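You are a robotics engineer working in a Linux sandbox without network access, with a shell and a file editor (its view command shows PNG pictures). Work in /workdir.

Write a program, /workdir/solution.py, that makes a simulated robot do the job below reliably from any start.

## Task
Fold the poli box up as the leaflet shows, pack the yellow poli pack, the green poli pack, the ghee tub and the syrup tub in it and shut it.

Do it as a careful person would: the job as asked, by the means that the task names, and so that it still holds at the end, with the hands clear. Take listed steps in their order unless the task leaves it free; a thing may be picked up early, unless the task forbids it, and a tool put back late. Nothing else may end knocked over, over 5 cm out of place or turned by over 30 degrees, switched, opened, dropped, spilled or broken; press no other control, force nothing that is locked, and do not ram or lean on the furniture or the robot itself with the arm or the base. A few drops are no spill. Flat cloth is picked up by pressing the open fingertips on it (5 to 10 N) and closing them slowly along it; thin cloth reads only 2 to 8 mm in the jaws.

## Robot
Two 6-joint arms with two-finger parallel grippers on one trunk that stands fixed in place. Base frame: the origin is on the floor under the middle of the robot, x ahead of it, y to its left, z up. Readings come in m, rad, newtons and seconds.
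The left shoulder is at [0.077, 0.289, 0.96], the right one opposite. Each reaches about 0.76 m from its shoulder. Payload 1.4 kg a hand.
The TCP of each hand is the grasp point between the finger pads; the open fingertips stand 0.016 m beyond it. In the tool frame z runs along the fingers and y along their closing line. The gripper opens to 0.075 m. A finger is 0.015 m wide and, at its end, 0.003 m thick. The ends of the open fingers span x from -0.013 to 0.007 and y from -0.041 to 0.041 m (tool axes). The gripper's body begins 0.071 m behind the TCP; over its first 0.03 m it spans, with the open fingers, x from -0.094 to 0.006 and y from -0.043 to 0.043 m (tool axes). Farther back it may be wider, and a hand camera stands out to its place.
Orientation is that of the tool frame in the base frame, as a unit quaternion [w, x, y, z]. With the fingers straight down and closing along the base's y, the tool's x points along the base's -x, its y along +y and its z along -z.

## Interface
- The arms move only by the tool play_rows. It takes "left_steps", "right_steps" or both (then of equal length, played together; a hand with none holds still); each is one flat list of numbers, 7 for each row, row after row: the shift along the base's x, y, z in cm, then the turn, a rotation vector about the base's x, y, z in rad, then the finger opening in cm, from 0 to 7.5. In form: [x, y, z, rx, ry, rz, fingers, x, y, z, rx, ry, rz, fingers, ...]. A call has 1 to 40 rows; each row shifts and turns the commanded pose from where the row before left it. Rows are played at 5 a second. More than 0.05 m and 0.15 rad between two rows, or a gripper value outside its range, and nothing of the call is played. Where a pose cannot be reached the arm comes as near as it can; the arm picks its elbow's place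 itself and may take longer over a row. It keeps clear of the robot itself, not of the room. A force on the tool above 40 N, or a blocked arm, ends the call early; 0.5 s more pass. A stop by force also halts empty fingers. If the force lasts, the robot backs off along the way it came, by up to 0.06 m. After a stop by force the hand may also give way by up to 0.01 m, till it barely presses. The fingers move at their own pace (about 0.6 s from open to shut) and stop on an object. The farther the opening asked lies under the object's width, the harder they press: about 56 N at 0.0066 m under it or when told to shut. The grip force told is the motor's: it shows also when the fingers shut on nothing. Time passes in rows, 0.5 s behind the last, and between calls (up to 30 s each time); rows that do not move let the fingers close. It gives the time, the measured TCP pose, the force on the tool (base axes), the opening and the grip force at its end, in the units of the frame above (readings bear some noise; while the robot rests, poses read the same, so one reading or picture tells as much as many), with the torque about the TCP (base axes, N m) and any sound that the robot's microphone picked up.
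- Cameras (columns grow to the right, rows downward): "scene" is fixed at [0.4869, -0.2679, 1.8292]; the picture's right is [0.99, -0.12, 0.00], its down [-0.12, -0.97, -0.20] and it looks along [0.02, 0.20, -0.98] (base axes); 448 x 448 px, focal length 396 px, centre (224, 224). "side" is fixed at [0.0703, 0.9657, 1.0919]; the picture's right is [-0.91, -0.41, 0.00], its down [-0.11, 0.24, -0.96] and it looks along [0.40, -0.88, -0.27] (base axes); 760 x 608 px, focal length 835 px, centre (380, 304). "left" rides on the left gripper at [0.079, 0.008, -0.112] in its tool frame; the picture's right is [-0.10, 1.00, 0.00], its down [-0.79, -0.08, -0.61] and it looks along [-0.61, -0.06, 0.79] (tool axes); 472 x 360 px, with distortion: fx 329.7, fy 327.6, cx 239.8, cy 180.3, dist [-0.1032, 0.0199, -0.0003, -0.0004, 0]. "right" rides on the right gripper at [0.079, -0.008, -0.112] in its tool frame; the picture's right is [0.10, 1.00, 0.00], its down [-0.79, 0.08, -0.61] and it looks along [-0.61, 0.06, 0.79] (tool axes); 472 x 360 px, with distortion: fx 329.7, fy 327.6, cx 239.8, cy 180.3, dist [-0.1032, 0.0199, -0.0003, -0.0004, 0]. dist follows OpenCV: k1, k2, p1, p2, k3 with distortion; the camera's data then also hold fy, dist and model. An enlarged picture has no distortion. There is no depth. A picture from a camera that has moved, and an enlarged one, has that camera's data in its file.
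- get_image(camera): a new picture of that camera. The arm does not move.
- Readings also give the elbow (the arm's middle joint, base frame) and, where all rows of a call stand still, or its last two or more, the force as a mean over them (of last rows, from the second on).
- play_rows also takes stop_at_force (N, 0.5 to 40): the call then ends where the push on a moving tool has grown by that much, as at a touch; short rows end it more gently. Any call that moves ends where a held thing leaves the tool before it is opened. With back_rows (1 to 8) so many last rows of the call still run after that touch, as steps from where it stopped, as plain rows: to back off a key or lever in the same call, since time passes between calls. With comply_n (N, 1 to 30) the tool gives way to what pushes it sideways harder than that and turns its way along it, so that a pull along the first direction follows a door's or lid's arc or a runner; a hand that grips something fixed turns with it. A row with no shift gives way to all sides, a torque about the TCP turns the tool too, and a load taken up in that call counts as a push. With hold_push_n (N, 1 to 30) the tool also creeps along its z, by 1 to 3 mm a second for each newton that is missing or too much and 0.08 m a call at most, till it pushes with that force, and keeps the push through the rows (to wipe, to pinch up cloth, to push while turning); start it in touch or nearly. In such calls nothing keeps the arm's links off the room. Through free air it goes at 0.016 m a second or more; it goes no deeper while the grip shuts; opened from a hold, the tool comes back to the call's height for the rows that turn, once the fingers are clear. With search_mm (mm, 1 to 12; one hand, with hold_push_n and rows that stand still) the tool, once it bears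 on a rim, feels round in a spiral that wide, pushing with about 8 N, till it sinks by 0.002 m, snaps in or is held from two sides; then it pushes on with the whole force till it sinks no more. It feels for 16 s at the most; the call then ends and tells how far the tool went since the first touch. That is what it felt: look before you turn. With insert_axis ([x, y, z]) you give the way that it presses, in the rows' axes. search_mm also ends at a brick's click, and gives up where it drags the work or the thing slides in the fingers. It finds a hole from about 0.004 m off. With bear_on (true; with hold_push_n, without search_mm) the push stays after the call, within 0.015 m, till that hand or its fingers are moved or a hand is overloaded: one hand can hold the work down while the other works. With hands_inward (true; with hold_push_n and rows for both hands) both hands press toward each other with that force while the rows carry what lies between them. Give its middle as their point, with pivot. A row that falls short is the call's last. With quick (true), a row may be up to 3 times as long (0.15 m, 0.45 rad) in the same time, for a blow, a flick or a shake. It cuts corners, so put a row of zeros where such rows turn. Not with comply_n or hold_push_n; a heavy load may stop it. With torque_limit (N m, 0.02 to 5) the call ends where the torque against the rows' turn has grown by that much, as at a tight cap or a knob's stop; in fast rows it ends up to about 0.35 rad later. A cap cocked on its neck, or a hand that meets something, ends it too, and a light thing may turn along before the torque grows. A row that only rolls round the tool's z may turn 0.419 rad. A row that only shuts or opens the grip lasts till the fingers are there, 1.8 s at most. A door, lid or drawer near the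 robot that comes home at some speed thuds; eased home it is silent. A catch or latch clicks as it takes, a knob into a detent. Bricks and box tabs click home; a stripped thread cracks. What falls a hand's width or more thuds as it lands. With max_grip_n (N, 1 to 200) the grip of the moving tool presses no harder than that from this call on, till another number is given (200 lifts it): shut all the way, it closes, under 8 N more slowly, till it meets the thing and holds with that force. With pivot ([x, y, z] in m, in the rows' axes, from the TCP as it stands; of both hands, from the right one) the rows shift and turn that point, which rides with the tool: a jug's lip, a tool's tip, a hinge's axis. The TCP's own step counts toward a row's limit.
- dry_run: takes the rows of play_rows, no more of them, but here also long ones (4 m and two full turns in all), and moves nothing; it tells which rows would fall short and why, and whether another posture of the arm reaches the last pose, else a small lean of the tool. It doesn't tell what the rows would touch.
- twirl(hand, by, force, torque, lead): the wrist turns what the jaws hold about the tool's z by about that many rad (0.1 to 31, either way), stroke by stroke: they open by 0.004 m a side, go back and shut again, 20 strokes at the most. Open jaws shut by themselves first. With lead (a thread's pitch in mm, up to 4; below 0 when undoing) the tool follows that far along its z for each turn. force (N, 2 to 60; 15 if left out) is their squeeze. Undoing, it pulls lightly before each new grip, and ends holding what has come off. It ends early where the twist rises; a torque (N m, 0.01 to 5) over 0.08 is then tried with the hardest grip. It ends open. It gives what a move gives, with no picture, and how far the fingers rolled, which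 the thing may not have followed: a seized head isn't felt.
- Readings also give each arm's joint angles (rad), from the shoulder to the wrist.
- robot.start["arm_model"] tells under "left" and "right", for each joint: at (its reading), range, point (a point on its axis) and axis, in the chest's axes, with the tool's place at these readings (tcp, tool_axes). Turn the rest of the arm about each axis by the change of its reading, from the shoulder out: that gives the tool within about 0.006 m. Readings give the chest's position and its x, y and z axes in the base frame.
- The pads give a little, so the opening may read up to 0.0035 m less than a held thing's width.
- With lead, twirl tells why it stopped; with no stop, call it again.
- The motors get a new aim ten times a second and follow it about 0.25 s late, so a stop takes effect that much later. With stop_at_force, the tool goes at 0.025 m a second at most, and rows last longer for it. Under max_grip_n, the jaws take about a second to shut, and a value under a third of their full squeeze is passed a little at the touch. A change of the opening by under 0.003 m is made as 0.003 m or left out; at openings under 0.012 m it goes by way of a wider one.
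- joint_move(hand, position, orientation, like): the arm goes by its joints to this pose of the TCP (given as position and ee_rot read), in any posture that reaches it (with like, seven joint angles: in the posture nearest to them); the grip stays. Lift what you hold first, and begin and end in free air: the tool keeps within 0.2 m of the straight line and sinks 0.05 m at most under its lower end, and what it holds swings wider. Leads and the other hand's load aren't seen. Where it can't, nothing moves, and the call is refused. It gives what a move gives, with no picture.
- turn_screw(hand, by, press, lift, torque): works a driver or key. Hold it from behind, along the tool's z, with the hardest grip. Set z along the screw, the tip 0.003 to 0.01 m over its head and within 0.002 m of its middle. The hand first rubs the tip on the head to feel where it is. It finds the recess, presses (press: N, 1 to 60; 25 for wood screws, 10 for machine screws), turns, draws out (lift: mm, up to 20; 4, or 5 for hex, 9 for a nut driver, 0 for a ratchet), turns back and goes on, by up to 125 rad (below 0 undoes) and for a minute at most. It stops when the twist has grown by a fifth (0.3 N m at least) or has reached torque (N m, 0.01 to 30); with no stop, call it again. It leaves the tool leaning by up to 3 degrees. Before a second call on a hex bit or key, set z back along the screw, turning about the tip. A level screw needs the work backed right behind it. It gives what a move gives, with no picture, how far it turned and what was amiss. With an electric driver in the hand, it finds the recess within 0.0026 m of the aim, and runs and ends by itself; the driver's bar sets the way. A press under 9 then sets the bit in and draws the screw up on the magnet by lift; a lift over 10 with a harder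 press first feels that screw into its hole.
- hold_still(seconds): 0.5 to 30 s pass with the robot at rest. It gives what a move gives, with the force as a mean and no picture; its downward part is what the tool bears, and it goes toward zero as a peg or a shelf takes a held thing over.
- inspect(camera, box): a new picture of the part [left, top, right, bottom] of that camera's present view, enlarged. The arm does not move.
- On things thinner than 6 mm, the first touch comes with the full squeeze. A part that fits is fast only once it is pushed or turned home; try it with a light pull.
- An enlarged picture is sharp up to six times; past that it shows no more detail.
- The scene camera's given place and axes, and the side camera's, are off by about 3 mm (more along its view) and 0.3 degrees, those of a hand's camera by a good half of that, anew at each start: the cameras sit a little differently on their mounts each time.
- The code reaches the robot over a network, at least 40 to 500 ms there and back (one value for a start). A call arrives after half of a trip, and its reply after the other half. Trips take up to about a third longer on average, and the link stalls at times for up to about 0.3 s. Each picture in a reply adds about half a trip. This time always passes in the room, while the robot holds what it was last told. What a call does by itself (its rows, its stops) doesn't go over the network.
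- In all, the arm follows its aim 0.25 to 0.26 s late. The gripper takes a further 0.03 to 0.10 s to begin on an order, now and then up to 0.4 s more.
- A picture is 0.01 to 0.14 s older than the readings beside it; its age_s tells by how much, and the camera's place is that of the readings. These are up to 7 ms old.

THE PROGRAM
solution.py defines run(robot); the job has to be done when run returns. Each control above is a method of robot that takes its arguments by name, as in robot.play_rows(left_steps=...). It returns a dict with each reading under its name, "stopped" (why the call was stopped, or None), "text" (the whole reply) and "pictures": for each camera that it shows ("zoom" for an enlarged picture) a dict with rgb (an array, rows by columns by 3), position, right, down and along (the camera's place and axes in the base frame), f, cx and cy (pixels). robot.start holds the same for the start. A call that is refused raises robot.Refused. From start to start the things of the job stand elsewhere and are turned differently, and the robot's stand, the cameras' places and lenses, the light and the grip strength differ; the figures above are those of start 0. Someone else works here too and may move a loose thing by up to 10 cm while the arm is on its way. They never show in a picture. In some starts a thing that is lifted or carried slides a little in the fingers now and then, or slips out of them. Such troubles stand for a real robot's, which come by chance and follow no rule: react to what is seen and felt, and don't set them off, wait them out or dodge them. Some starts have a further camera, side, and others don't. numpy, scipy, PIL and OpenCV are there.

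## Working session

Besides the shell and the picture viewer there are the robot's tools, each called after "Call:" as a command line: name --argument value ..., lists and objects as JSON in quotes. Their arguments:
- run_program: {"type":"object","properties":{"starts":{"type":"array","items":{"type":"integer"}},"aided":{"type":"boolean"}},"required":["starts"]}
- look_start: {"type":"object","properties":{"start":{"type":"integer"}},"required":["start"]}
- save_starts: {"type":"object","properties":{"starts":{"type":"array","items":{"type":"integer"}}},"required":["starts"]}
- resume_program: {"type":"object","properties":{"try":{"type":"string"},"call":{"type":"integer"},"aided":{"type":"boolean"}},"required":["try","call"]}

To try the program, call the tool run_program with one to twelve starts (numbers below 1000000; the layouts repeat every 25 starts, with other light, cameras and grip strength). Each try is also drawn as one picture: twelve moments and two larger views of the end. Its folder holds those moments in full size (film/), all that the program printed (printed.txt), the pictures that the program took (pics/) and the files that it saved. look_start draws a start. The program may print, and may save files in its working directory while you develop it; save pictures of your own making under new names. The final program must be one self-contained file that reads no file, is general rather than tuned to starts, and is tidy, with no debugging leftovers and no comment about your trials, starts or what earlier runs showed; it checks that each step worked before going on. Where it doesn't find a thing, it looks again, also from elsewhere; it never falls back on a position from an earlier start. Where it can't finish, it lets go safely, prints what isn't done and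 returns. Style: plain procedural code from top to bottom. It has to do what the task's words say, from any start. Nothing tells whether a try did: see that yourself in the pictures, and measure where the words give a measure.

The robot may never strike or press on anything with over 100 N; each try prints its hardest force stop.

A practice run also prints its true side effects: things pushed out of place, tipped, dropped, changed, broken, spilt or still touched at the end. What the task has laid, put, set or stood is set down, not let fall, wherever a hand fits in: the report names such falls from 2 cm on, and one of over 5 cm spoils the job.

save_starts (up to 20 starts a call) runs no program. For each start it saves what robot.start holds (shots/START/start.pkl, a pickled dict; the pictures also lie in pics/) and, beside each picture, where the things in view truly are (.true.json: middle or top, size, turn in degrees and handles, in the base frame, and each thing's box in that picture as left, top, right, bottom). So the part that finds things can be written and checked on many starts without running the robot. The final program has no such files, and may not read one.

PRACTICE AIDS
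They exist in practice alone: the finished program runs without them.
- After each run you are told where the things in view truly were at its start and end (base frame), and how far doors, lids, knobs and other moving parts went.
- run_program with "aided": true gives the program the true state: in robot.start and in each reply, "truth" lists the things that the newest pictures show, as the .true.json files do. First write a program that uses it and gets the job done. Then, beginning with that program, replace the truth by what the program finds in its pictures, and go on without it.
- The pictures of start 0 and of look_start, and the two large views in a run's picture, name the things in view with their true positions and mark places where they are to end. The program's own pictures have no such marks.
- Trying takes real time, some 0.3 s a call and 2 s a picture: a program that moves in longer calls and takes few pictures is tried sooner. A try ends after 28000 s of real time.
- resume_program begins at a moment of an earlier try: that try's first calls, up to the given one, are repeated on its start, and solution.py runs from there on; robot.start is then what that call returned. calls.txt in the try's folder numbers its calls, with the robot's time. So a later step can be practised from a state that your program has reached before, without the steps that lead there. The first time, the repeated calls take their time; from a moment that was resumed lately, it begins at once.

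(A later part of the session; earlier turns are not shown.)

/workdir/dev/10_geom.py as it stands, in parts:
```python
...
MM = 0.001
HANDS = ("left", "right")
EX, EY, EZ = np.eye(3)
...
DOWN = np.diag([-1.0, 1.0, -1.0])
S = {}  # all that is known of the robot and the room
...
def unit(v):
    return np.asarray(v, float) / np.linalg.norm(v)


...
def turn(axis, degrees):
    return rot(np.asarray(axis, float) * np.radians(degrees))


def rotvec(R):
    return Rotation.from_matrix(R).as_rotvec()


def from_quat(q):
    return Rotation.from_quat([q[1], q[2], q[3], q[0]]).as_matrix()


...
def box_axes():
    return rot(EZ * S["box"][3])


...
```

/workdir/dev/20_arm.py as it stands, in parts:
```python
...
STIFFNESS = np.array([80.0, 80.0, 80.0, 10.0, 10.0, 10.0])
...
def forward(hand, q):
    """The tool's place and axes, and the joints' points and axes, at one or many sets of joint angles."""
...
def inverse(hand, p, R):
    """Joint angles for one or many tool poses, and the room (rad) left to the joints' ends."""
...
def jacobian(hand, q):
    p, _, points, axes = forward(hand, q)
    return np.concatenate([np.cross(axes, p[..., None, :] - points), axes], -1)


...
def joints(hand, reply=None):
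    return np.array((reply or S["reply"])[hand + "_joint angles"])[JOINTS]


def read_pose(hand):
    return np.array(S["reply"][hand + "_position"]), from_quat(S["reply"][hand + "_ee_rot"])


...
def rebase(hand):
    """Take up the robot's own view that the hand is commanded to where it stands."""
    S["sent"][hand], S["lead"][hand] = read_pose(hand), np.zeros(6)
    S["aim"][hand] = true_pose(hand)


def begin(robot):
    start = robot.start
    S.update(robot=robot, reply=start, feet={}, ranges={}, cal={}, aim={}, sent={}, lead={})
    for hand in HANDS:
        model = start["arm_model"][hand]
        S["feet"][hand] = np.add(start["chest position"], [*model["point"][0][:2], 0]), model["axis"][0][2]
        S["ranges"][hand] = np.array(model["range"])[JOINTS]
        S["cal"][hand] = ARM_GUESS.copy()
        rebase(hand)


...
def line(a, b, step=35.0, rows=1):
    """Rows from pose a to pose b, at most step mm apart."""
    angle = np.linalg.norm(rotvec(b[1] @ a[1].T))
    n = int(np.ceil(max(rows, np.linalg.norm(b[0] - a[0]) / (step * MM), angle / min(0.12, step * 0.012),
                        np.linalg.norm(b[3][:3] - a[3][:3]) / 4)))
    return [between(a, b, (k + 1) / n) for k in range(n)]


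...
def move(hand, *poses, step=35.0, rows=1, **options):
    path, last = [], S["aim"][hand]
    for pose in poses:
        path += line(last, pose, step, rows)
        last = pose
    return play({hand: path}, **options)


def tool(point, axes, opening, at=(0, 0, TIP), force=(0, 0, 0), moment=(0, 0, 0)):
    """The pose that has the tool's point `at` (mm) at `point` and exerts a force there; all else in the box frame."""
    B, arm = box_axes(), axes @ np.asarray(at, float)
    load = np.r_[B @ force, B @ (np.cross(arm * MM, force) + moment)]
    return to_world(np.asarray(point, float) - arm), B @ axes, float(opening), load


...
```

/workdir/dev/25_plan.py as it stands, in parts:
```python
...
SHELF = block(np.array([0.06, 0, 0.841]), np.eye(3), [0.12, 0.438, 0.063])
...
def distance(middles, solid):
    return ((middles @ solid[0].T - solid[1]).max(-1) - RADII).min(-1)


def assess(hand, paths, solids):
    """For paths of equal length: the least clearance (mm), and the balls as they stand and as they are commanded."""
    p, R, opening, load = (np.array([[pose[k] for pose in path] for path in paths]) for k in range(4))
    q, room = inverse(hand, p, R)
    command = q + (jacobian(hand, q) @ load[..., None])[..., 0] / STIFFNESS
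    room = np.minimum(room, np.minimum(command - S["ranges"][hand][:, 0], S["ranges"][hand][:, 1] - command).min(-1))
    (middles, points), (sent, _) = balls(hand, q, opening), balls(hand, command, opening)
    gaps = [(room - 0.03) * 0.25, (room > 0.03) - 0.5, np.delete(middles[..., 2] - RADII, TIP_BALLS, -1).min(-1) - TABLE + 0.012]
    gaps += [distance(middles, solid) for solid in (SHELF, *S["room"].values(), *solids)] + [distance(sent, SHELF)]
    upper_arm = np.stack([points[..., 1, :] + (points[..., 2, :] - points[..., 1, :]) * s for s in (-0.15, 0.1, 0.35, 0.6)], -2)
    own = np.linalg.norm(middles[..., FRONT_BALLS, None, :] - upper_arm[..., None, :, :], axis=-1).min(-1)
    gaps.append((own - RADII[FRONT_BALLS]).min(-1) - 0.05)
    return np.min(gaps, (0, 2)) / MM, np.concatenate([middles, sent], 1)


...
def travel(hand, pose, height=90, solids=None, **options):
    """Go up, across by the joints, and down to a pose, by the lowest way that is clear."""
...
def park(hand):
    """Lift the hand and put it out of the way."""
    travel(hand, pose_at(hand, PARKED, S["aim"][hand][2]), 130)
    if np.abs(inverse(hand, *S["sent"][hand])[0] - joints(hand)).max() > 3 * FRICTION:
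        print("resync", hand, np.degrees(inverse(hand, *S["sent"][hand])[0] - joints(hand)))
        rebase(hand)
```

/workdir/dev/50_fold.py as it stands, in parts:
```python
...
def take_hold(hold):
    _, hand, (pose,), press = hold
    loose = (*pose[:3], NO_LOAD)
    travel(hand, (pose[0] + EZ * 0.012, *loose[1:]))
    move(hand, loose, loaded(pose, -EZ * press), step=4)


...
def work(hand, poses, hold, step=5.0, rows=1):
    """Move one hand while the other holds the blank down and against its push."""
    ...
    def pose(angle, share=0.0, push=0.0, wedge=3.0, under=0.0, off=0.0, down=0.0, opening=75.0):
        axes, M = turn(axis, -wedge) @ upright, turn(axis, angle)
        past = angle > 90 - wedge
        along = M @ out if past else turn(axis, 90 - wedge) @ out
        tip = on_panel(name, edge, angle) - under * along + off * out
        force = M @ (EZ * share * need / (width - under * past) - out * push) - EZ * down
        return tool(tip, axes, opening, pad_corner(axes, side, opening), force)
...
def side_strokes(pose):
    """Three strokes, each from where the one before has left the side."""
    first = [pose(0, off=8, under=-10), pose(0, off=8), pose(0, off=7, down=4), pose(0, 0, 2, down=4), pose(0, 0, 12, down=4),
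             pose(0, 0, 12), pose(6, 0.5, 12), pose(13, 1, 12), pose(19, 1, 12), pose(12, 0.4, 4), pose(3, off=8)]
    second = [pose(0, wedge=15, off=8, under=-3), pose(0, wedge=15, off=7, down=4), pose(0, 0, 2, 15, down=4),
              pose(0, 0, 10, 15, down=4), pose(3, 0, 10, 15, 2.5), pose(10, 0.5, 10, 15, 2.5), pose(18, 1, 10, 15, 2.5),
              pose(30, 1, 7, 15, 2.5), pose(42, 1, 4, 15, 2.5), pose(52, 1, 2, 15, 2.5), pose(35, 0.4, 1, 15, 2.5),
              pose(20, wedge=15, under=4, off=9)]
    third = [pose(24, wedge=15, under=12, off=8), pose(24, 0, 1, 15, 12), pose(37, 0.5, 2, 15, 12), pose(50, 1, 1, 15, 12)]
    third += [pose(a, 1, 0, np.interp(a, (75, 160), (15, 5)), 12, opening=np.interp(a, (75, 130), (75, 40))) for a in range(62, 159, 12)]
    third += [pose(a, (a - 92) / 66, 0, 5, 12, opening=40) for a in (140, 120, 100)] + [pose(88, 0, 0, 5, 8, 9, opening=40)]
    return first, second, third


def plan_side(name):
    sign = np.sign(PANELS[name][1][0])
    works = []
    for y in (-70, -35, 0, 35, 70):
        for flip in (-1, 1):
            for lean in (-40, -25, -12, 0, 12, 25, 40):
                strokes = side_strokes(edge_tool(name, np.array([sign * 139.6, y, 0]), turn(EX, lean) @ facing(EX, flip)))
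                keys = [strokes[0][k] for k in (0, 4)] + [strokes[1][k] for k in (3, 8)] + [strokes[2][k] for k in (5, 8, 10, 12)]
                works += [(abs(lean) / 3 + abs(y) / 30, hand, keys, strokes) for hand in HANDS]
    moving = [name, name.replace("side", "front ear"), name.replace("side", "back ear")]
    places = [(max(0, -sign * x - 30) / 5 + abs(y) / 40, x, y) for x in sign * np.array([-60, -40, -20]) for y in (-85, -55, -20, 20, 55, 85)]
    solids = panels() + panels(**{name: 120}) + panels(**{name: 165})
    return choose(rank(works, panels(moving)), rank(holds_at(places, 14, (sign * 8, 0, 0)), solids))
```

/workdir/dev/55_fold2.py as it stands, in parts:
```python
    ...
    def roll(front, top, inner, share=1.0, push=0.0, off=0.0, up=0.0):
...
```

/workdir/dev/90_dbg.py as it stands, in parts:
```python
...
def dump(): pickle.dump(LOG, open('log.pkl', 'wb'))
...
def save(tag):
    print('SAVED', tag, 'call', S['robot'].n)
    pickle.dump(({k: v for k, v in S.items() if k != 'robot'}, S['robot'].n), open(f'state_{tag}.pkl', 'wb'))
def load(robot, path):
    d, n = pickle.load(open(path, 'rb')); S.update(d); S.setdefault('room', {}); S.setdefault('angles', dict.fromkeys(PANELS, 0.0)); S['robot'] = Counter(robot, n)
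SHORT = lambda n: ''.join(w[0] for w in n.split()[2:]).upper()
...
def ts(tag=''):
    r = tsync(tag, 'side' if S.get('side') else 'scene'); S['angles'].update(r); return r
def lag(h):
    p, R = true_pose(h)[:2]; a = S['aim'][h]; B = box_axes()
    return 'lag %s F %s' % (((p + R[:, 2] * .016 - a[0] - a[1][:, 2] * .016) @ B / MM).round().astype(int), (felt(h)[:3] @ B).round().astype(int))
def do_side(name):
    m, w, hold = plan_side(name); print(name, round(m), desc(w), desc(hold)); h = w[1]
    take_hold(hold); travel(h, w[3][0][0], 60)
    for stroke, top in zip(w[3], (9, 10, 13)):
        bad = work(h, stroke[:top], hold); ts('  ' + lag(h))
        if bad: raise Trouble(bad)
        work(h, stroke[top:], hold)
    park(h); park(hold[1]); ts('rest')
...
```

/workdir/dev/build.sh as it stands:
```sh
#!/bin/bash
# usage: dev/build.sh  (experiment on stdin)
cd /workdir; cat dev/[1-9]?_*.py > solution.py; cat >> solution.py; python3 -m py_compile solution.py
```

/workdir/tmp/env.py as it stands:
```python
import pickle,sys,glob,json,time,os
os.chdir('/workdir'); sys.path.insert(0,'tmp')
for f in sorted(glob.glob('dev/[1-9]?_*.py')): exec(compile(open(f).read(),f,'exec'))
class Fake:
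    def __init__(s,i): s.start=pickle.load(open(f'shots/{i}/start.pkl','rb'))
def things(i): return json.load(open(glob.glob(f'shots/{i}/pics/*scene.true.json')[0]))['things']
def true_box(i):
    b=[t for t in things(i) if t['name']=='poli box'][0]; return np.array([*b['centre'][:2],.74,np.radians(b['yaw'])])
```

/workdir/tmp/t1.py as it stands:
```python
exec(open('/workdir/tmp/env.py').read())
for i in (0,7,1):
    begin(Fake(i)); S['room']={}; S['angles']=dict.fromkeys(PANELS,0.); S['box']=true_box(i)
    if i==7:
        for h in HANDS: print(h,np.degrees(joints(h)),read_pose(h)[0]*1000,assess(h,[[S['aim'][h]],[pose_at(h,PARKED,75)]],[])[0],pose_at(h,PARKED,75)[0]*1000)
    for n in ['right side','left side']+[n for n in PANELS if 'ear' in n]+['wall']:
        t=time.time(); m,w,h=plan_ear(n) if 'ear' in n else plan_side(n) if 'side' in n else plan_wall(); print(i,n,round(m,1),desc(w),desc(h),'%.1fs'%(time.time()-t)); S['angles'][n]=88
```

```bash
cd /workdir; python3 - <<'EOF'
exec(open('/workdir/tmp/env.py').read())
np.set_printoptions(precision=2)
for f,st in (('035_start7','033_start7'),('028_start0','020_start0')):
  load(None,f'runs/{st}/state_cal.pkl')
  for h,n,act,sent,lead,aim,q,p,quat,F,M in pickle.load(open(f'runs/{f}/log.pkl','rb'))[:14]:
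    if act: 
        R=from_quat(quat); qc=inverse(h,*sent)[0]
        print(f[:3],n,h[0],'dq',np.degrees(qc-q).round(1),'off mm',round(np.linalg.norm(sent[0]-p)*1000),'deg',round(np.degrees(np.linalg.norm(rotvec(sent[1]@R.T))),1),'model',((forward(h,q)[0]-p)*1000).round(1),'q',np.degrees(q).round())
EOF
```

```text
035 33 r dq [ 0.1  0.1  0.1  0.1 -0.1  0.4] off mm 2 deg 0.5 model [-0.3 -0.1 -0.2] q [  9.  24. 151. -18.  62.  69.]
035 34 r dq [ 0.2  3.   1.6  6.5  8.7 -1.3] off mm 60 deg 13.7 model [ 0.1 -0.1 -0.4] q [  9.  28. 151. -21.  62.  68.]
035 35 l dq [-0.1  1.5 -2.1  1.6 -0.5 -0.7] off mm 5 deg 0.9 model [-0.2  0.  -0.8] q [ 39.  62.  63.  25.  59. -37.]
035 36 l dq [-0.1  1.6 -2.1  1.7 -0.4 -0.5] off mm 6 deg 1.1 model [-0.2 -0.3 -0.4] q [ 39.  63.  64.  23.  59. -37.]
035 36 r dq [ 0.2  3.   1.6  6.5  8.7 -1.3] off mm 60 deg 13.7 model [ 0.1 -0.2 -0.5] q [  9.  28. 151. -21.  62.  68.]
035 37 l dq [ 0.   2.3 -0.6  3.6  0.4  0.1] off mm 30 deg 5.4 model [ 0.1 -0.  -0.5] q [ 39.  63.  64.  24.  59. -37.]
035 37 r dq [ 0.2  2.9  1.6  6.6  8.7 -1.3] off mm 60 deg 13.8 model [ 0.3 -0.1 -0.7] q [  9.  28. 151. -22.  62.  68.]
035 38 l dq [ 0.9  2.3  0.1  6.4 -0.6  1.1] off mm 46 deg 9.1 model [-0.1 -0.5  0.3] q [ 40.  62.  67.  21.  59. -36.]
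035 38 r dq [ 0.1  2.7  1.1  5.2  9.4 -1.2] off mm 52 deg 12.7 model [ 0.3  0.1 -0.1] q [  9.  28. 151. -22.  62.  69.]
028 32 r dq [-0.1  0.4  0.  -0.3  0.2 -0.2] off mm 3 deg 0.4 model [-0.1  0.1  0.3] q [ 56.  39. 106.   4.  93.   2.]
028 33 r dq [-0.   4.8  2.6  7.4  0.1 -0.2] off mm 87 deg 14.9 model [-0.1 -0.3 -0.3] q [ 56.  40. 107.   3.  93.   2.]
028 35 l dq [-0.   0.3  0.3 -0.3 -0.2 -0.4] off mm 3 deg 0.6 model [-0.3 -0.1 -0.1] q [ 18.  48.  86.  47.  86. -25.]
028 36 l dq [  3.2   1.7   2.3   5.9 -12.5   3.1] off mm 74 deg 16.2 model [-0.3  0.4 -0.1] q [ 19.  49.  87.  45.  84. -24.]
028 36 r dq [-0.2  3.5  0.1 -5.1  0.6 -0.1] off mm 21 deg 1.6 model [-0.3  0.4  0. ] q [ 55.  40. 107.   2.  93.   2.]
028 37 l dq [  3.7  -0.1   1.5   8.5 -13.    3.6] off mm 79 deg 16.6 model [-0.1 -0.2  0.5] q [ 19.  47.  87.  47.  84. -24.]
028 37 r dq [-0.1  3.3  0.3 -6.6  0.6 -0.1] off mm 21 deg 3.1 model [ 0.4  0.2 -0. ] q [ 55.  40. 106.   3.  93.   2.]
028 39 l dq [-0.1  0.2  0.3 -0.5  0.5 -0. ] off mm 3 deg 0.5 model [-0.2  0.2  0.2] q [ 19.  48.  87.  45.  88. -25.]
028 39 r dq [-0.   4.7  2.9  6.9  0.1 -0.2] off mm 86 deg 14.6 model [-0.7  0.  -0.2] q [ 56.  40. 107.   3.  93.   2.]
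```

```bash
cd /workdir; python3 - <<'EOF'
s=open('dev/25_plan.py').read()
a=s.index('    if np.abs(inverse(hand, *S["sent"][hand])[0] - joints(hand))')
s=s[:a]+'''    if hand in S["unsure"]:
        p, R = S["sent"][hand]
        S["reply"] = S["robot"].joint_move(hand=hand, position=p.tolist(), like=S["reply"][hand + "_joint angles"],
                                           orientation=np.roll(Rotation.from_matrix(R).as_quat(), 1).tolist())
        S["unsure"].discard(hand)
'''
open('dev/25_plan.py','w').write(s)
s=open('dev/20_arm.py').read()
s=s.replace('''                rebase(hand)
                S["aim"]''','''                rebase(hand)
                S["unsure"].add(hand)
                S["aim"]''').replace("sent={}, lead={})","sent={}, lead={}, unsure=set())")
open('dev/20_arm.py','w').write(s)
s=open('dev/90_dbg.py').read()
s=s.replace("S.setdefault('room', {});","S.setdefault('room', {}); S.setdefault('unsure', set());")
open('dev/90_dbg.py','w').write(s)
EOF
cat > /tmp/e.py <<'EOF'
def run(robot):
    load(robot,'/workdir/runs/033_start7/state_cal.pkl'); S['unsure']=set(HANDS)
    for h in HANDS: park(h); print(h,np.degrees(inverse(h,*S['sent'][h])[0]-joints(h)),S['reply']['text'][:80].split('\n')[0])
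    def rep(o,t):
        p,R=read_pose(o); s=S['sent'][o]
        print(t,'rep',(-np.array(S['reply'][o+'_wrist_force'])).round(),lag(o),'dq',np.degrees(inverse(o,*s)[0]-joints(o)).round(),'off %d mm %d deg'%(np.linalg.norm(s[0]-p)/MM,np.degrees(np.linalg.norm(rotvec(s[1]@R.T)))))
    for o,P,A,d in (('right',(-40,-235,6),turn(EZ,40)@turn(EY,-32)@turn(EX,15)@turn(EZ,90)@DOWN,EX),('left',(175,32,2),turn(EZ,-45)@DOWN,-EX),('left',(175,32,2),turn(EZ,-45)@DOWN,-unit([1,1,0]))):
        if o=='right': P=(-40,20,6); A=box_axes().T@plan_side('right side')[2][2][0][1]; d=EX
        H=lambda z,f=(0,0,0): tool(np.add(P,[0,0,z]),A,0,force=f)
        travel(o,H(12)); move(o,H(0),H(0,(0,0,-14)),step=4); rep(o,0)
        for n in (3,5,7,9,11,13,15):
            if o=='right' and n>9: break
            if move(o,H(0,d*n-EZ*14),rows=2): break
            rep(o,n)
        move(o,H(0)); park(o)
EOF
dev/build.sh < /tmp/e.py
```

```text
(no output)
```

Call:
resume_program --try "033_start7" --call 31

```text
start 7: the program ran to its end; ended at 195 s after 34 calls; force stops 0; side effects: none; picture: runs/036_start7/film.png
truly, at the start (base frame, m): poli box middle [0.359, -0.152, 0.741], turned 3.0 degrees; poli pack middle [0.31, -0.517, 0.757], turned 92.0 degrees; poli box inside top [0.359, -0.15, 0.743], turned 3.0 degrees; poli pack middle [0.39, -0.514, 0.757], turned 92.0 degrees; ghee tub middle [0.476, -0.556, 0.759], turned 92.0 degrees; syrup tub middle [0.473, -0.466, 0.759], turned 92.0 degrees; poli box left back ear middle [0.237, -0.038, 0.741], turned to 0.0 degrees (shut 90.0, open 0.0); poli box back wall middle [0.352, -0.031, 0.741], turned to -0.0 degrees (shut 90.0, open 0.0); poli box left lid wing middle [0.24, 0.081, 0.741], turned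 to 0.0 degrees (shut 90.0, open 0.0); poli box lid middle [0.346, 0.084, 0.741], turned to 0.0 degrees (shut 90.0, open 0.0); poli box left side middle [0.244, -0.158, 0.741], turned to 0.0 degrees (shut 90.0, open 0.0); poli box right back ear middle [0.468, -0.025, 0.741], turned to 0.0 degrees (shut 90.0, open 0.0); poli box right lid wing middle [0.451, 0.093, 0.741], turned to 0.0 degrees (shut 90.0, open 0.0); poli box lid flap middle [0.34, 0.195, 0.741], turned to 0.0 degrees (shut 90.0, open 0.0); poli box right side middle [0.475, -0.145, 0.741], turned to 0.0 degrees (shut 90.0, open 0.0); poli box left front ear middle [0.251, -0.281, 0.741], turned to -0.0 degrees (shut 90.0, open 0.0)
truly, at the end (base frame, m): poli box middle [0.349, -0.179, 0.742], turned 4.0 degrees; poli pack middle [0.31, -0.517, 0.757], turned 92.0 degrees; poli box inside top [0.349, -0.178, 0.743], turned 4.0 degrees; poli pack middle [0.39, -0.514, 0.757], turned 92.0 degrees; ghee tub middle [0.476, -0.556, 0.759], turned 92.0 degrees; syrup tub middle [0.473, -0.466, 0.759], turned 92.0 degrees; poli box inner wall middle [0.361, -0.354, 0.742], turned to 0.0 degrees (shut 90.0, open 0.0); poli box wall top middle [0.36, -0.327, 0.741], turned to 0.0 degrees (shut 90.0, open 0.0); poli box front wall middle [0.358, -0.3, 0.742], turned to -0.0 degrees (shut 90.0, open 0.0); order tray middle [0.395, -0.514, 0.746], turned 92.0 degrees; poli box left front ear middle [0.242, -0.31, 0.742], turned to 0.0 degrees (shut 90.0, open 0.0); poli box right front ear middle [0.473, -0.293, 0.742], turned to 0.0 degrees (shut 90.0, open 0.0); poli box lid flap middle [0.325, 0.167, 0.741], turned to -0.0 degrees (shut 90.0, open 0.0); red napkin middle [0.593, 0.379, 0.755], its own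 corners [[0.56, 0.349, 0.741], [0.503, 0.409, 0.747], [0.562, 0.44, 0.743], [0.685, 0.283, 0.741]], 33% lying open; poli box left side middle [0.234, -0.187, 0.742], turned to 0.3 degrees (shut 90.0, open 0.0); poli box right side middle [0.464, -0.171, 0.742], turned to 0.1 degrees (shut 90.0, open 0.0)
truly, parts that move: poli box left back ear turns from 90 (shut) to 0 (open) degrees: 0 at the start, 0 to 0.1 on the way, 0.1 at the end; poli box back wall turns from 90 (shut) to 0 (open) degrees: -0 at the start, -0.2 to -0 on the way, -0.1 at the end; poli box left lid wing turns from 90 (shut) to 0 (open) degrees: 0 at the start, 0 to 0.7 on the way, 0.7 at the end; poli box lid turns from 90 (shut) to 0 (open) degrees: 0 at the start, 0 to 0.7 on the way, 0.1 at the end; poli box left side turns from 90 (shut) to 0 (open) degrees: 0 at the start, 0 to 0.4 on the way, 0.3 at the end; poli box right back ear turns from 90 (shut) to 0 (open) degrees: 0 at the start, 0 to 0.2 on the way, 0.2 at the end; poli box right lid wing turns from 90 (shut) to 0 (open) degrees: 0 at the start, 0 to 0.7 on the way, 0.7 at the end; poli box lid flap turns from 90 (shut) to 0 (open) degrees: 0 at the start, 0 to 0 on the way, -0 at the end
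left [ 0.1  0.  -0.3  0.  -0.2  0.2] t: 112.2
right [-0.1 -0.1 -0.1  0.5  0.3 -0. ] t: 114.7
0 rep [  1.   1. -17.] lag [0 1 3] F [  3  -1 -17] dq [ 0.  3.  1.  7.  9. -2.] off 59 mm 13 deg
3 rep [  2.   3. -16.] lag [0 2 3] F [  5  -1 -17] dq [-0.  3.  0.  3. 10. -1.] off 44 mm 11 deg
5 rep [  9.   2. -17.] lag [0 1 3] F [  7   1 -16] dq [-0.  2. -0.  0. 11. -1.] off 39 mm 11 deg
7 rep [  5.  -0. -12.] lag [12 -3  2] F [  7   0 -13] dq [-0.  2. -1. -0. 10. -1.] off 35 mm 9 deg
9 rep [ 5. -1. -9.] lag [ 32 -10   1] F [ 4 -1 -7] dq [-0.  1. -0. -0.  8. -0.] off 26 mm 7 deg
0 rep [  3.  -3. -20.] lag [-112  109   -2] F [  2  -2 -19] dq [ 0.  7.  1. -7.  0. -0.] off 68 mm 1 deg
3 rep [ -3.  -0. -19.] lag [-114  107   -2] F [  3  -5 -18] dq [ 1.  8.  0. -3. -2.  0.] off 70 mm 5 deg
5 rep [ -2.  -2. -19.] lag [-111  105    0] F [ -3  -1 -19] dq [ 1.  8.  2. -1. -4.  1.] off 75 mm 8 deg
7 rep [ -3.  -5. -22.] lag [-113  105   -1] F [ -6   1 -19] dq [ 1.  6.  5. -1. -5.  1.] off 78 mm 11 deg
9 rep [ -6.  -2. -19.] lag [-115  106   -2] F [ -7   0 -18] dq [ 2.  7.  3.  2. -6.  1.] off 83 mm 13 deg
11 rep [  3. -10. -23.] lag [-124  104   -2] F [ -6  -2 -17] dq [ 2.  8.  1.  4. -6.  1.] off 83 mm 14 deg
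13 rep [ -0. -10. -24.] lag [-123   99   -2] F [-10   1 -18] dq [ 2.  7.  3.  4. -7.  2.] off 90 mm 16 deg
15 rep [ -8.  -5. -20.] lag [-127   98   -2] F [ -9  -2 -19] dq [ 3.  8.  2.  4. -8.  2.] off 91 mm 16 deg
0 rep [  2.  -1. -20.] lag [-112  109   -1] F [  1   0 -20] dq [ 0.  7.  2. -7.  0. -0.] off 68 mm 1 deg
3 rep [ -2.  -4. -21.] lag [-115  108   -2] F [ -1  -2 -20] dq [ 1.  5.  5. -9. -3.  1.] off 69 mm 3 deg
5 rep [ -3.  -4. -21.] lag [-116  109   -3] F [  2  -7 -19] dq [  1.   4.   7. -10.  -5.   1.] off 71 mm 5 deg
7 rep [ -4.  -5. -20.] lag [-112  105    2] F [ -5  -4 -21] dq [ 2.  6.  3. -8. -7.  1.] off 79 mm 7 deg
9 rep [ -4.  -7. -20.] lag [-114  107   -1] F [ -6  -5 -20] dq [  3.   6.   4.  -8. -10.   2.] off 82 mm 9 deg
11 rep [ -8.  -6. -20.] lag [-120  100   -1] F [ -1 -12 -19] dq [ 3.  8. -0. -6. -9.  2.] off 84 mm 9 deg
13 rep [ -6.  -8. -20.] lag [-136   82   -1] F [ -7  -5 -20] dq [ 3.  6.  4. -8. -7.  2.] off 78 mm 7 deg
15 rep [ -6.  -7. -20.] lag [-150   68   -1] F [ -4  -7 -19] dq [ 3.  5.  6. -8. -6.  1.] off 74 mm 6 deg
```

```bash
cd /workdir
sed -i 's|np.linalg.norm(b\[3\]\[:3\] - a\[3\]\[:3\]) / 4)|np.linalg.norm(b[3][:3] - a[3][:3]) / 1.5)|' dev/20_arm.py
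cat > /tmp/e.py <<'EOF'
def run(robot):
    load(robot,'/workdir/runs/033_start7/state_cal.pkl'); S['unsure']=set(HANDS)
    for h in HANDS: park(h)
    ts()
    m, w, hold = plan_side('right side'); h=w[1]; o=hold[1]; st=w[3][0]
    def rep1(o):
        p,R=read_pose(o); s=S['sent'][o]
        return '%s rep %s %s dq %s off %d/%d'%(o[0],(-np.array(S['reply'][o+'_wrist_force'])).round(),lag(o),np.degrees(inverse(o,*s)[0]-joints(o)).round(),np.linalg.norm(s[0]-p)/MM,np.degrees(np.linalg.norm(rotvec(s[1]@R.T))))
    take_hold(hold); travel(h, st[0], 60)
    for k in range(1,9):
        if work(h,[st[k]],hold): break
        if k>2: print(k,rep1(h),rep1(o))
    ts(); dump()
    print([np.degrees(inverse(h,*st[k][:2])[0]+jacobian(h,inverse(h,*st[k][:2])[0])@st[k][3]/STIFFNESS).round() for k in (3,4)])
EOF
dev/build.sh < /tmp/e.py
```

```text
(no output)
```

Call:
resume_program --try "033_start7" --call 31 --aided true

```text
start 7: the program ran to its end; ended at 142 s after 13 calls; force stops 0; side effects: poli box is still touched; poli box right side is still touched; picture: runs/037_start7/film.png
truly, at the start (base frame, m): poli box middle [0.359, -0.152, 0.741], turned 3.0 degrees; poli pack middle [0.31, -0.517, 0.757], turned 92.0 degrees; poli box inside top [0.359, -0.15, 0.743], turned 3.0 degrees; poli pack middle [0.39, -0.514, 0.757], turned 92.0 degrees; ghee tub middle [0.476, -0.556, 0.759], turned 92.0 degrees; syrup tub middle [0.473, -0.466, 0.759], turned 92.0 degrees; poli box left back ear middle [0.237, -0.038, 0.741], turned to 0.0 degrees (shut 90.0, open 0.0); poli box back wall middle [0.352, -0.031, 0.741], turned to -0.0 degrees (shut 90.0, open 0.0); poli box left lid wing middle [0.24, 0.081, 0.741], turned to 0.0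 degrees (shut 90.0, open 0.0); poli box lid middle [0.346, 0.084, 0.741], turned to 0.0 degrees (shut 90.0, open 0.0); poli box left side middle [0.244, -0.158, 0.741], turned to 0.0 degrees (shut 90.0, open 0.0); poli box right back ear middle [0.468, -0.025, 0.741], turned to 0.0 degrees (shut 90.0, open 0.0); poli box right lid wing middle [0.451, 0.093, 0.741], turned to 0.0 degrees (shut 90.0, open 0.0); poli box lid flap middle [0.34, 0.195, 0.741], turned to 0.0 degrees (shut 90.0, open 0.0); poli box right side middle [0.475, -0.145, 0.741], turned to 0.0 degrees (shut 90.0, open 0.0); poli box left front ear middle [0.251, -0.281, 0.741], turned to -0.0 degrees (shut 90.0, open 0.0)
truly, at the end (base frame, m): poli box middle [0.36, -0.151, 0.741], turned 3.0 degrees; poli pack middle [0.31, -0.517, 0.757], turned 92.0 degrees; poli box inside top [0.359, -0.149, 0.743], turned 3.0 degrees; poli pack middle [0.39, -0.514, 0.757], turned 92.0 degrees; ghee tub middle [0.476, -0.556, 0.759], turned 92.0 degrees; syrup tub middle [0.473, -0.466, 0.759], turned 92.0 degrees; poli box right side middle [0.475, -0.144, 0.742], turned to 0.0 degrees (shut 90.0, open 0.0); poli box left side middle [0.244, -0.157, 0.742], turned to 0.0 degrees (shut 90.0, open 0.0); poli box right back ear middle [0.468, -0.024, 0.742], turned to 0.0 degrees (shut 90.0, open 0.0); poli box back wall middle [0.353, -0.03, 0.741], turned to 0.0 degrees (shut 90.0, open 0.0); poli box left back ear middle [0.238, -0.037, 0.742], turned to 0.0 degrees (shut 90.0, open 0.0); poli box front wall middle [0.366, -0.272, 0.742], turned to 0.0 degrees (shut 90.0, open 0.0); poli box left front ear middle [0.251, -0.28, 0.742], turned to 0.0 degrees (shut 90.0, open 0.0); poli box right front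 ear middle [0.482, -0.267, 0.742], turned to -0.0 degrees (shut 90.0, open 0.0); poli box wall top middle [0.368, -0.299, 0.742], turned to -0.0 degrees (shut 90.0, open 0.0); poli box inner wall middle [0.369, -0.326, 0.742], turned to -0.0 degrees (shut 90.0, open 0.0)
truly, parts that move: poli box left back ear turns from 90 (shut) to 0 (open) degrees: 0 at the start, 0 to 0 on the way, 0 at the end; poli box back wall turns from 90 (shut) to 0 (open) degrees: -0 at the start, -0 to -0 on the way, 0 at the end; poli box left lid wing turns from 90 (shut) to 0 (open) degrees: 0 at the start, 0 to 0 on the way, 0 at the end; poli box lid turns from 90 (shut) to 0 (open) degrees: 0 at the start, 0 to 0 on the way, 0 at the end; poli box left side turns from 90 (shut) to 0 (open) degrees: 0 at the start, 0 to 0 on the way, 0 at the end; poli box right back ear turns from 90 (shut) to 0 (open) degrees: 0 at the start, 0 to 0 on the way, 0 at the end; poli box right lid wing turns from 90 (shut) to 0 (open) degrees: 0 at the start, 0 to 0 on the way, 0 at the end; poli box lid flap turns from 90 (shut) to 0 (open) degrees: 0 at the start, 0 to 0 on the way, 0 at the end
 #36  
3 l rep [ 5. -5. -5.] lag [ 4 -2  1] F [-4  1 -3] dq [ 1.  1.  2.  5. -0.  2.] off 47/9 r rep [  1.   3. -15.] lag [0 2 2] F [  2  -1 -14] dq [-0.  3.  1.  5.  9. -1.] off 52/12
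short: ['stopped in row 7 (left hand): the arm was blocked (hand on something outside); the commanded pose is now the measured one']
 #44  
[array([ 39.,  65.,  67.,  28.,  59., -37.]), array([ 43.,  66.,  69.,  38.,  51., -35.])]
```

```bash
cd /workdir; cat > /tmp/e.py <<'EOF'
def run(robot):
    load(robot,'/workdir/runs/033_start7/state_cal.pkl'); S['unsure']=set(HANDS)
    for h in HANDS: park(h)
    def rep1(o):
        p,R=read_pose(o); s=S['sent'][o]
        return '%s rep %s %s dq %s off %d/%d'%(o[0],(-np.array(S['reply'][o+'_wrist_force'])).round(),lag(o),np.degrees(inverse(o,*s)[0]-joints(o)).round(),np.linalg.norm(s[0]-p)/MM,np.degrees(np.linalg.norm(rotvec(s[1]@R.T))))
    for o,P,A,F in (('left',(165,250,5),turn(EZ,-25)@turn(EY,-40)@DOWN,lambda n:-EZ*n),('left',(165,250,2),turn(EZ,-25)@DOWN,lambda n:np.array([-.9*n*.8,.42*n*.8,-n*.8]))):
        H=lambda z,f=(0,0,0): tool(np.add(P,[0,0,z]),A,0,force=f)
        print(assess(o,[[H(0),H(0,F(18))]],[])[0])
        travel(o,H(12)); move(o,H(0),H(0,F(9)),step=4); last=rep1(o)
        for n in np.arange(10,24,.7):
            if move(o,H(0,F(n)),rows=2): break
            last=rep1(o)
        print(n,last)
        move(o,H(10)); park(o)
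EOF
dev/build.sh < /tmp/e.py
```

```text
(no output)
```

Call:
resume_program --try "033_start7" --call 31

```text
start 7: the program ran to its end; ended at 184 s after 43 calls; force stops 1, the hardest at 40 N; side effects: none; picture: runs/038_start7/film.png
truly, at the start (base frame, m): poli box middle [0.359, -0.152, 0.741], turned 3.0 degrees; poli pack middle [0.31, -0.517, 0.757], turned 92.0 degrees; poli box inside top [0.359, -0.15, 0.743], turned 3.0 degrees; poli pack middle [0.39, -0.514, 0.757], turned 92.0 degrees; ghee tub middle [0.476, -0.556, 0.759], turned 92.0 degrees; syrup tub middle [0.473, -0.466, 0.759], turned 92.0 degrees; poli box left back ear middle [0.237, -0.038, 0.741], turned to 0.0 degrees (shut 90.0, open 0.0); poli box back wall middle [0.352, -0.031, 0.741], turned to -0.0 degrees (shut 90.0, open 0.0); poli box left lid wing middle [0.24, 0.081, 0.741], turned to 0.0 degrees (shut 90.0, open 0.0); poli box lid middle [0.346, 0.084, 0.741], turned to 0.0 degrees (shut 90.0, open 0.0); poli box left side middle [0.244, -0.158, 0.741], turned to 0.0 degrees (shut 90.0, open 0.0); poli box right back ear middle [0.468, -0.025, 0.741], turned to 0.0 degrees (shut 90.0, open 0.0); poli box right lid wing middle [0.451, 0.093, 0.741], turned to 0.0 degrees (shut 90.0, open 0.0); poli box lid flap middle [0.34, 0.195, 0.741], turned to 0.0 degrees (shut 90.0, open 0.0); poli box right side middle [0.475, -0.145, 0.741], turned to 0.0 degrees (shut 90.0, open 0.0); poli box left front ear middle [0.251, -0.281, 0.741], turned to -0.0 degrees (shut 90.0, open 0.0)
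truly, at the end (base frame, m): poli box middle [0.353, -0.153, 0.742], turned 6.0 degrees; poli pack middle [0.31, -0.517, 0.757], turned 92.0 degrees; poli box inside top [0.353, -0.151, 0.743], turned 6.0 degrees; poli pack middle [0.39, -0.514, 0.757], turned 92.0 degrees; ghee tub middle [0.476, -0.556, 0.759], turned 92.0 degrees; syrup tub middle [0.473, -0.466, 0.759], turned 92.0 degrees; poli box inner wall middle [0.371, -0.327, 0.742], turned to -0.0 degrees (shut 90.0, open 0.0); poli box wall top middle [0.368, -0.3, 0.742], turned to -0.0 degrees (shut 90.0, open 0.0); order tray middle [0.395, -0.514, 0.746], turned 92.0 degrees; poli box front wall middle [0.365, -0.273, 0.742], turned to 0.0 degrees (shut 90.0, open 0.0); poli box left front ear middle [0.251, -0.286, 0.742], turned to 0.0 degrees (shut 90.0, open 0.0); poli box lid flap middle [0.319, 0.193, 0.741], turned to 0.0 degrees (shut 90.0, open 0.0); poli box right front ear middle [0.48, -0.263, 0.742], turned to 0.0 degrees (shut 90.0, open 0.0); red napkin middle [0.593, 0.379, 0.755], its own corners [[0.56, 0.349, 0.741], [0.503, 0.409, 0.747], [0.562, 0.44, 0.743], [0.685, 0.283, 0.741]], 33% lying open; poli box left side middle [0.238, -0.164, 0.742], turned to 0.0 degrees (shut 90.0, open 0.0); poli box right side middle [0.468, -0.141, 0.742], turned to -0.0 degrees (shut 90.0, open 0.0)
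truly, parts that move: poli box left back ear turns from 90 (shut) to 0 (open) degrees: 0 at the start, 0 to 0 on the way, 0 at the end; poli box back wall turns from 90 (shut) to 0 (open) degrees: -0 at the start, -0 to -0 on the way, -0 at the end; poli box left lid wing turns from 90 (shut) to 0 (open) degrees: 0 at the start, 0 to 0 on the way, 0 at the end; poli box lid turns from 90 (shut) to 0 (open) degrees: 0 at the start, 0 to 0 on the way, 0 at the end; poli box left side turns from 90 (shut) to 0 (open) degrees: 0 at the start, 0 to 0 on the way, 0 at the end; poli box right back ear turns from 90 (shut) to 0 (open) degrees: 0 at the start, 0 to 0 on the way, 0 at the end; poli box right lid wing turns from 90 (shut) to 0 (open) degrees: 0 at the start, 0 to 0 on the way, 0 at the end; poli box lid flap turns from 90 (shut) to 0 (open) degrees: 0 at the start, 0 to 0 on the way, 0 at the end
[21.2]
short: ['stopped in row 2 (left hand): the arm was blocked (hand on something outside); the commanded pose is now the measured one']
15.599999999999994 l rep [  0.  -0. -16.] lag [ 0 -2 -1] F [  1   1 -13] dq [-0.  5.  3. 12. -0.  0.] off 113/19
[-500.]
23.299999999999986 l rep [ -5.   2. -21.] lag [-39  16  -7] F [ -5   3 -19] dq [ 0.  9.  4.  8. -0.  0.] off 98/21
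short: ['n row 8 (left hand): the force on the tool passed its limit at 40 N (the readings are from after the stop); the commanded pose is now the measured one']
```

```bash
cd /workdir
python3 - <<'EOF'
s=open('dev/25_plan.py').read()
s=s.replace('''    gaps += [distance(middles, solid) for solid in (SHELF''','''    gaps.append(2 * (0.11 - np.linalg.norm(forward(hand, command)[0] - p, axis=-1)))
    gaps += [distance(middles, solid) for solid in (SHELF''')
open('dev/25_plan.py','w').write(s)
s=open('dev/50_fold.py').read()
s=s.replace("pose(0, 0, 2, down=4), pose(0, 0, 12, down=4),\n             pose(0, 0, 12),","pose(0, 0, 2, down=4), pose(0, 0, 7, down=3),\n             pose(0, 0, 12),").replace("pose(0, 0, 10, 15, down=4),","pose(0, 0, 7, 15, down=3),")
s=s.replace("keys = [strokes[0][k] for k in (0, 4)] + [strokes[1][k] for k in (3, 8)]","keys = [strokes[0][k] for k in (0, 5, 8)] + [strokes[1][k] for k in (6, 8)]")
open('dev/50_fold.py','w').write(s)
EOF
python3 tmp/t1.py | grep side
cat > /tmp/e.py <<'EOF'
def run(robot):
    load(robot,'/workdir/runs/033_start7/state_cal.pkl'); S['unsure']=set(HANDS)
    for h in HANDS: park(h)
    ts()
    try:
        for n in ('right side','left side'): do_side(n); save(n[0])
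    finally: dump()
EOF
dev/build.sh < /tmp/e.py
```

```text
0 right side 60.8 l c1 [102, 35, 2] t3 r-22 r c8 [-40, 20, 7] t35 r-90 1.0s
0 left side 37.7 r c10 [-102, -30, 4] t25 r69 l c5 [20, -20, 7] t35 r33 1.0s
7 right side 39.8 l c16 [102, 67, 5] t40 r-42 r c7 [-20, 55, 7] t35 r71 1.1s
7 left side -inf None None 0.9s
1 right side 45.8 l c10 [102, 30, 4] t25 r95 r c10 [-60, 20, 8] t46 r0 1.0s
1 left side -inf None None 0.9s
```

Call:
resume_program --try "033_start7" --call 31 --aided true

```text
start 7: the program crashed; ended at 141 s after 10 calls; force stops 0; side effects: poli box is still touched; picture: runs/039_start7/film.png
truly, at the start (base frame, m): poli box middle [0.359, -0.152, 0.741], turned 3.0 degrees; poli pack middle [0.31, -0.517, 0.757], turned 92.0 degrees; poli box inside top [0.359, -0.15, 0.743], turned 3.0 degrees; poli pack middle [0.39, -0.514, 0.757], turned 92.0 degrees; ghee tub middle [0.476, -0.556, 0.759], turned 92.0 degrees; syrup tub middle [0.473, -0.466, 0.759], turned 92.0 degrees; poli box left back ear middle [0.237, -0.038, 0.741], turned to 0.0 degrees (shut 90.0, open 0.0); poli box back wall middle [0.352, -0.031, 0.741], turned to -0.0 degrees (shut 90.0, open 0.0); poli box left lid wing middle [0.24, 0.081, 0.741], turned to 0.0 degrees (shut 90.0, open 0.0); poli box lid middle [0.346, 0.084, 0.741], turned to 0.0 degrees (shut 90.0, open 0.0); poli box left side middle [0.244, -0.158, 0.741], turned to 0.0 degrees (shut 90.0, open 0.0); poli box right back ear middle [0.468, -0.025, 0.741], turned to 0.0 degrees (shut 90.0, open 0.0); poli box right lid wing middle [0.451, 0.093, 0.741], turned to 0.0 degrees (shut 90.0, open 0.0); poli box lid flap middle [0.34, 0.195, 0.741], turned to 0.0 degrees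 (shut 90.0, open 0.0); poli box right side middle [0.475, -0.145, 0.741], turned to 0.0 degrees (shut 90.0, open 0.0); poli box left front ear middle [0.251, -0.281, 0.741], turned to -0.0 degrees (shut 90.0, open 0.0)
truly, at the end (base frame, m): poli box middle [0.358, -0.151, 0.742], turned 4.0 degrees; poli pack middle [0.31, -0.517, 0.757], turned 92.0 degrees; poli box inside top [0.357, -0.149, 0.743], turned 4.0 degrees; poli pack middle [0.39, -0.514, 0.757], turned 92.0 degrees; ghee tub middle [0.476, -0.556, 0.759], turned 92.0 degrees; syrup tub middle [0.473, -0.466, 0.759], turned 92.0 degrees; poli box right side middle [0.473, -0.143, 0.742], turned to -0.2 degrees (shut 90.0, open 0.0); poli box right back ear middle [0.465, -0.023, 0.742], turned to 0.0 degrees (shut 90.0, open 0.0); poli box left side middle [0.242, -0.158, 0.742], turned to 0.1 degrees (shut 90.0, open 0.0); poli box back wall middle [0.349, -0.03, 0.742], turned to 0.0 degrees (shut 90.0, open 0.0); poli box front wall middle [0.366, -0.271, 0.742], turned to 0.1 degrees (shut 90.0, open 0.0); poli box left back ear middle [0.234, -0.039, 0.742], turned to 0.1 degrees (shut 90.0, open 0.0); poli box right front ear middle [0.481, -0.265, 0.742], turned to -0.0 degrees (shut 90.0, open 0.0); poli box wall top middle [0.368, -0.298, 0.742], turned to -0.0 degrees (shut 90.0, open 0.0); poli box left front ear middle [0.251, -0.281, 0.742], turned to 0.1 degrees (shut 90.0, open 0.0); poli box inner wall middle [0.37, -0.325, 0.742], turned to -0.0 degrees (shut 90.0, open 0.0)
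truly, parts that move: poli box left back ear turns from 90 (shut) to 0 (open) degrees: 0 at the start, 0 to 0.1 on the way, 0.1 at the end; poli box back wall turns from 90 (shut) to 0 (open) degrees: -0 at the start, -0 to -0 on the way, 0 at the end; poli box left lid wing turns from 90 (shut) to 0 (open) degrees: 0 at the start, 0 to 0 on the way, 0 at the end; poli box lid turns from 90 (shut) to 0 (open) degrees: 0 at the start, 0 to 0 on the way, 0 at the end; poli box left side turns from 90 (shut) to 0 (open) degrees: 0 at the start, 0 to 0.1 on the way, 0.1 at the end; poli box right back ear turns from 90 (shut) to 0 (open) degrees: 0 at the start, 0 to 0 on the way, 0 at the end; poli box right lid wing turns from 90 (shut) to 0 (open) degrees: 0 at the start, 0 to 0 on the way, 0 at the end; poli box lid flap turns from 90 (shut) to 0 (open) degrees: 0 at the start, 0 to 0 on the way, 0 at the end
 #36  
right side 39 l c14 [102, 32, 5] t40 r-38 r c6 [-20, 20, 7] t35 r70
short: ['stopped in row 22 (left hand): the arm was blocked (hand on something outside); the commanded pose is now the measured one']
  lag [0 0 0] F [-1  1  0] #41  
Traceback (most recent call last):
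  File "solution.py", line 1046, in run
    for n in ('right side','left side'): do_side(n); save(n[0])
                                         ~~~~~~~^^^
  File "solution.py", line 1033, in do_side
    if bad: raise Trouble(bad)
            ^^^^^^^^^^^^^^^^^^
<run_path>.Trouble: stopped in row 22 (left hand): the arm was blocked (hand on something outside); the commanded pose is now the measured one
```

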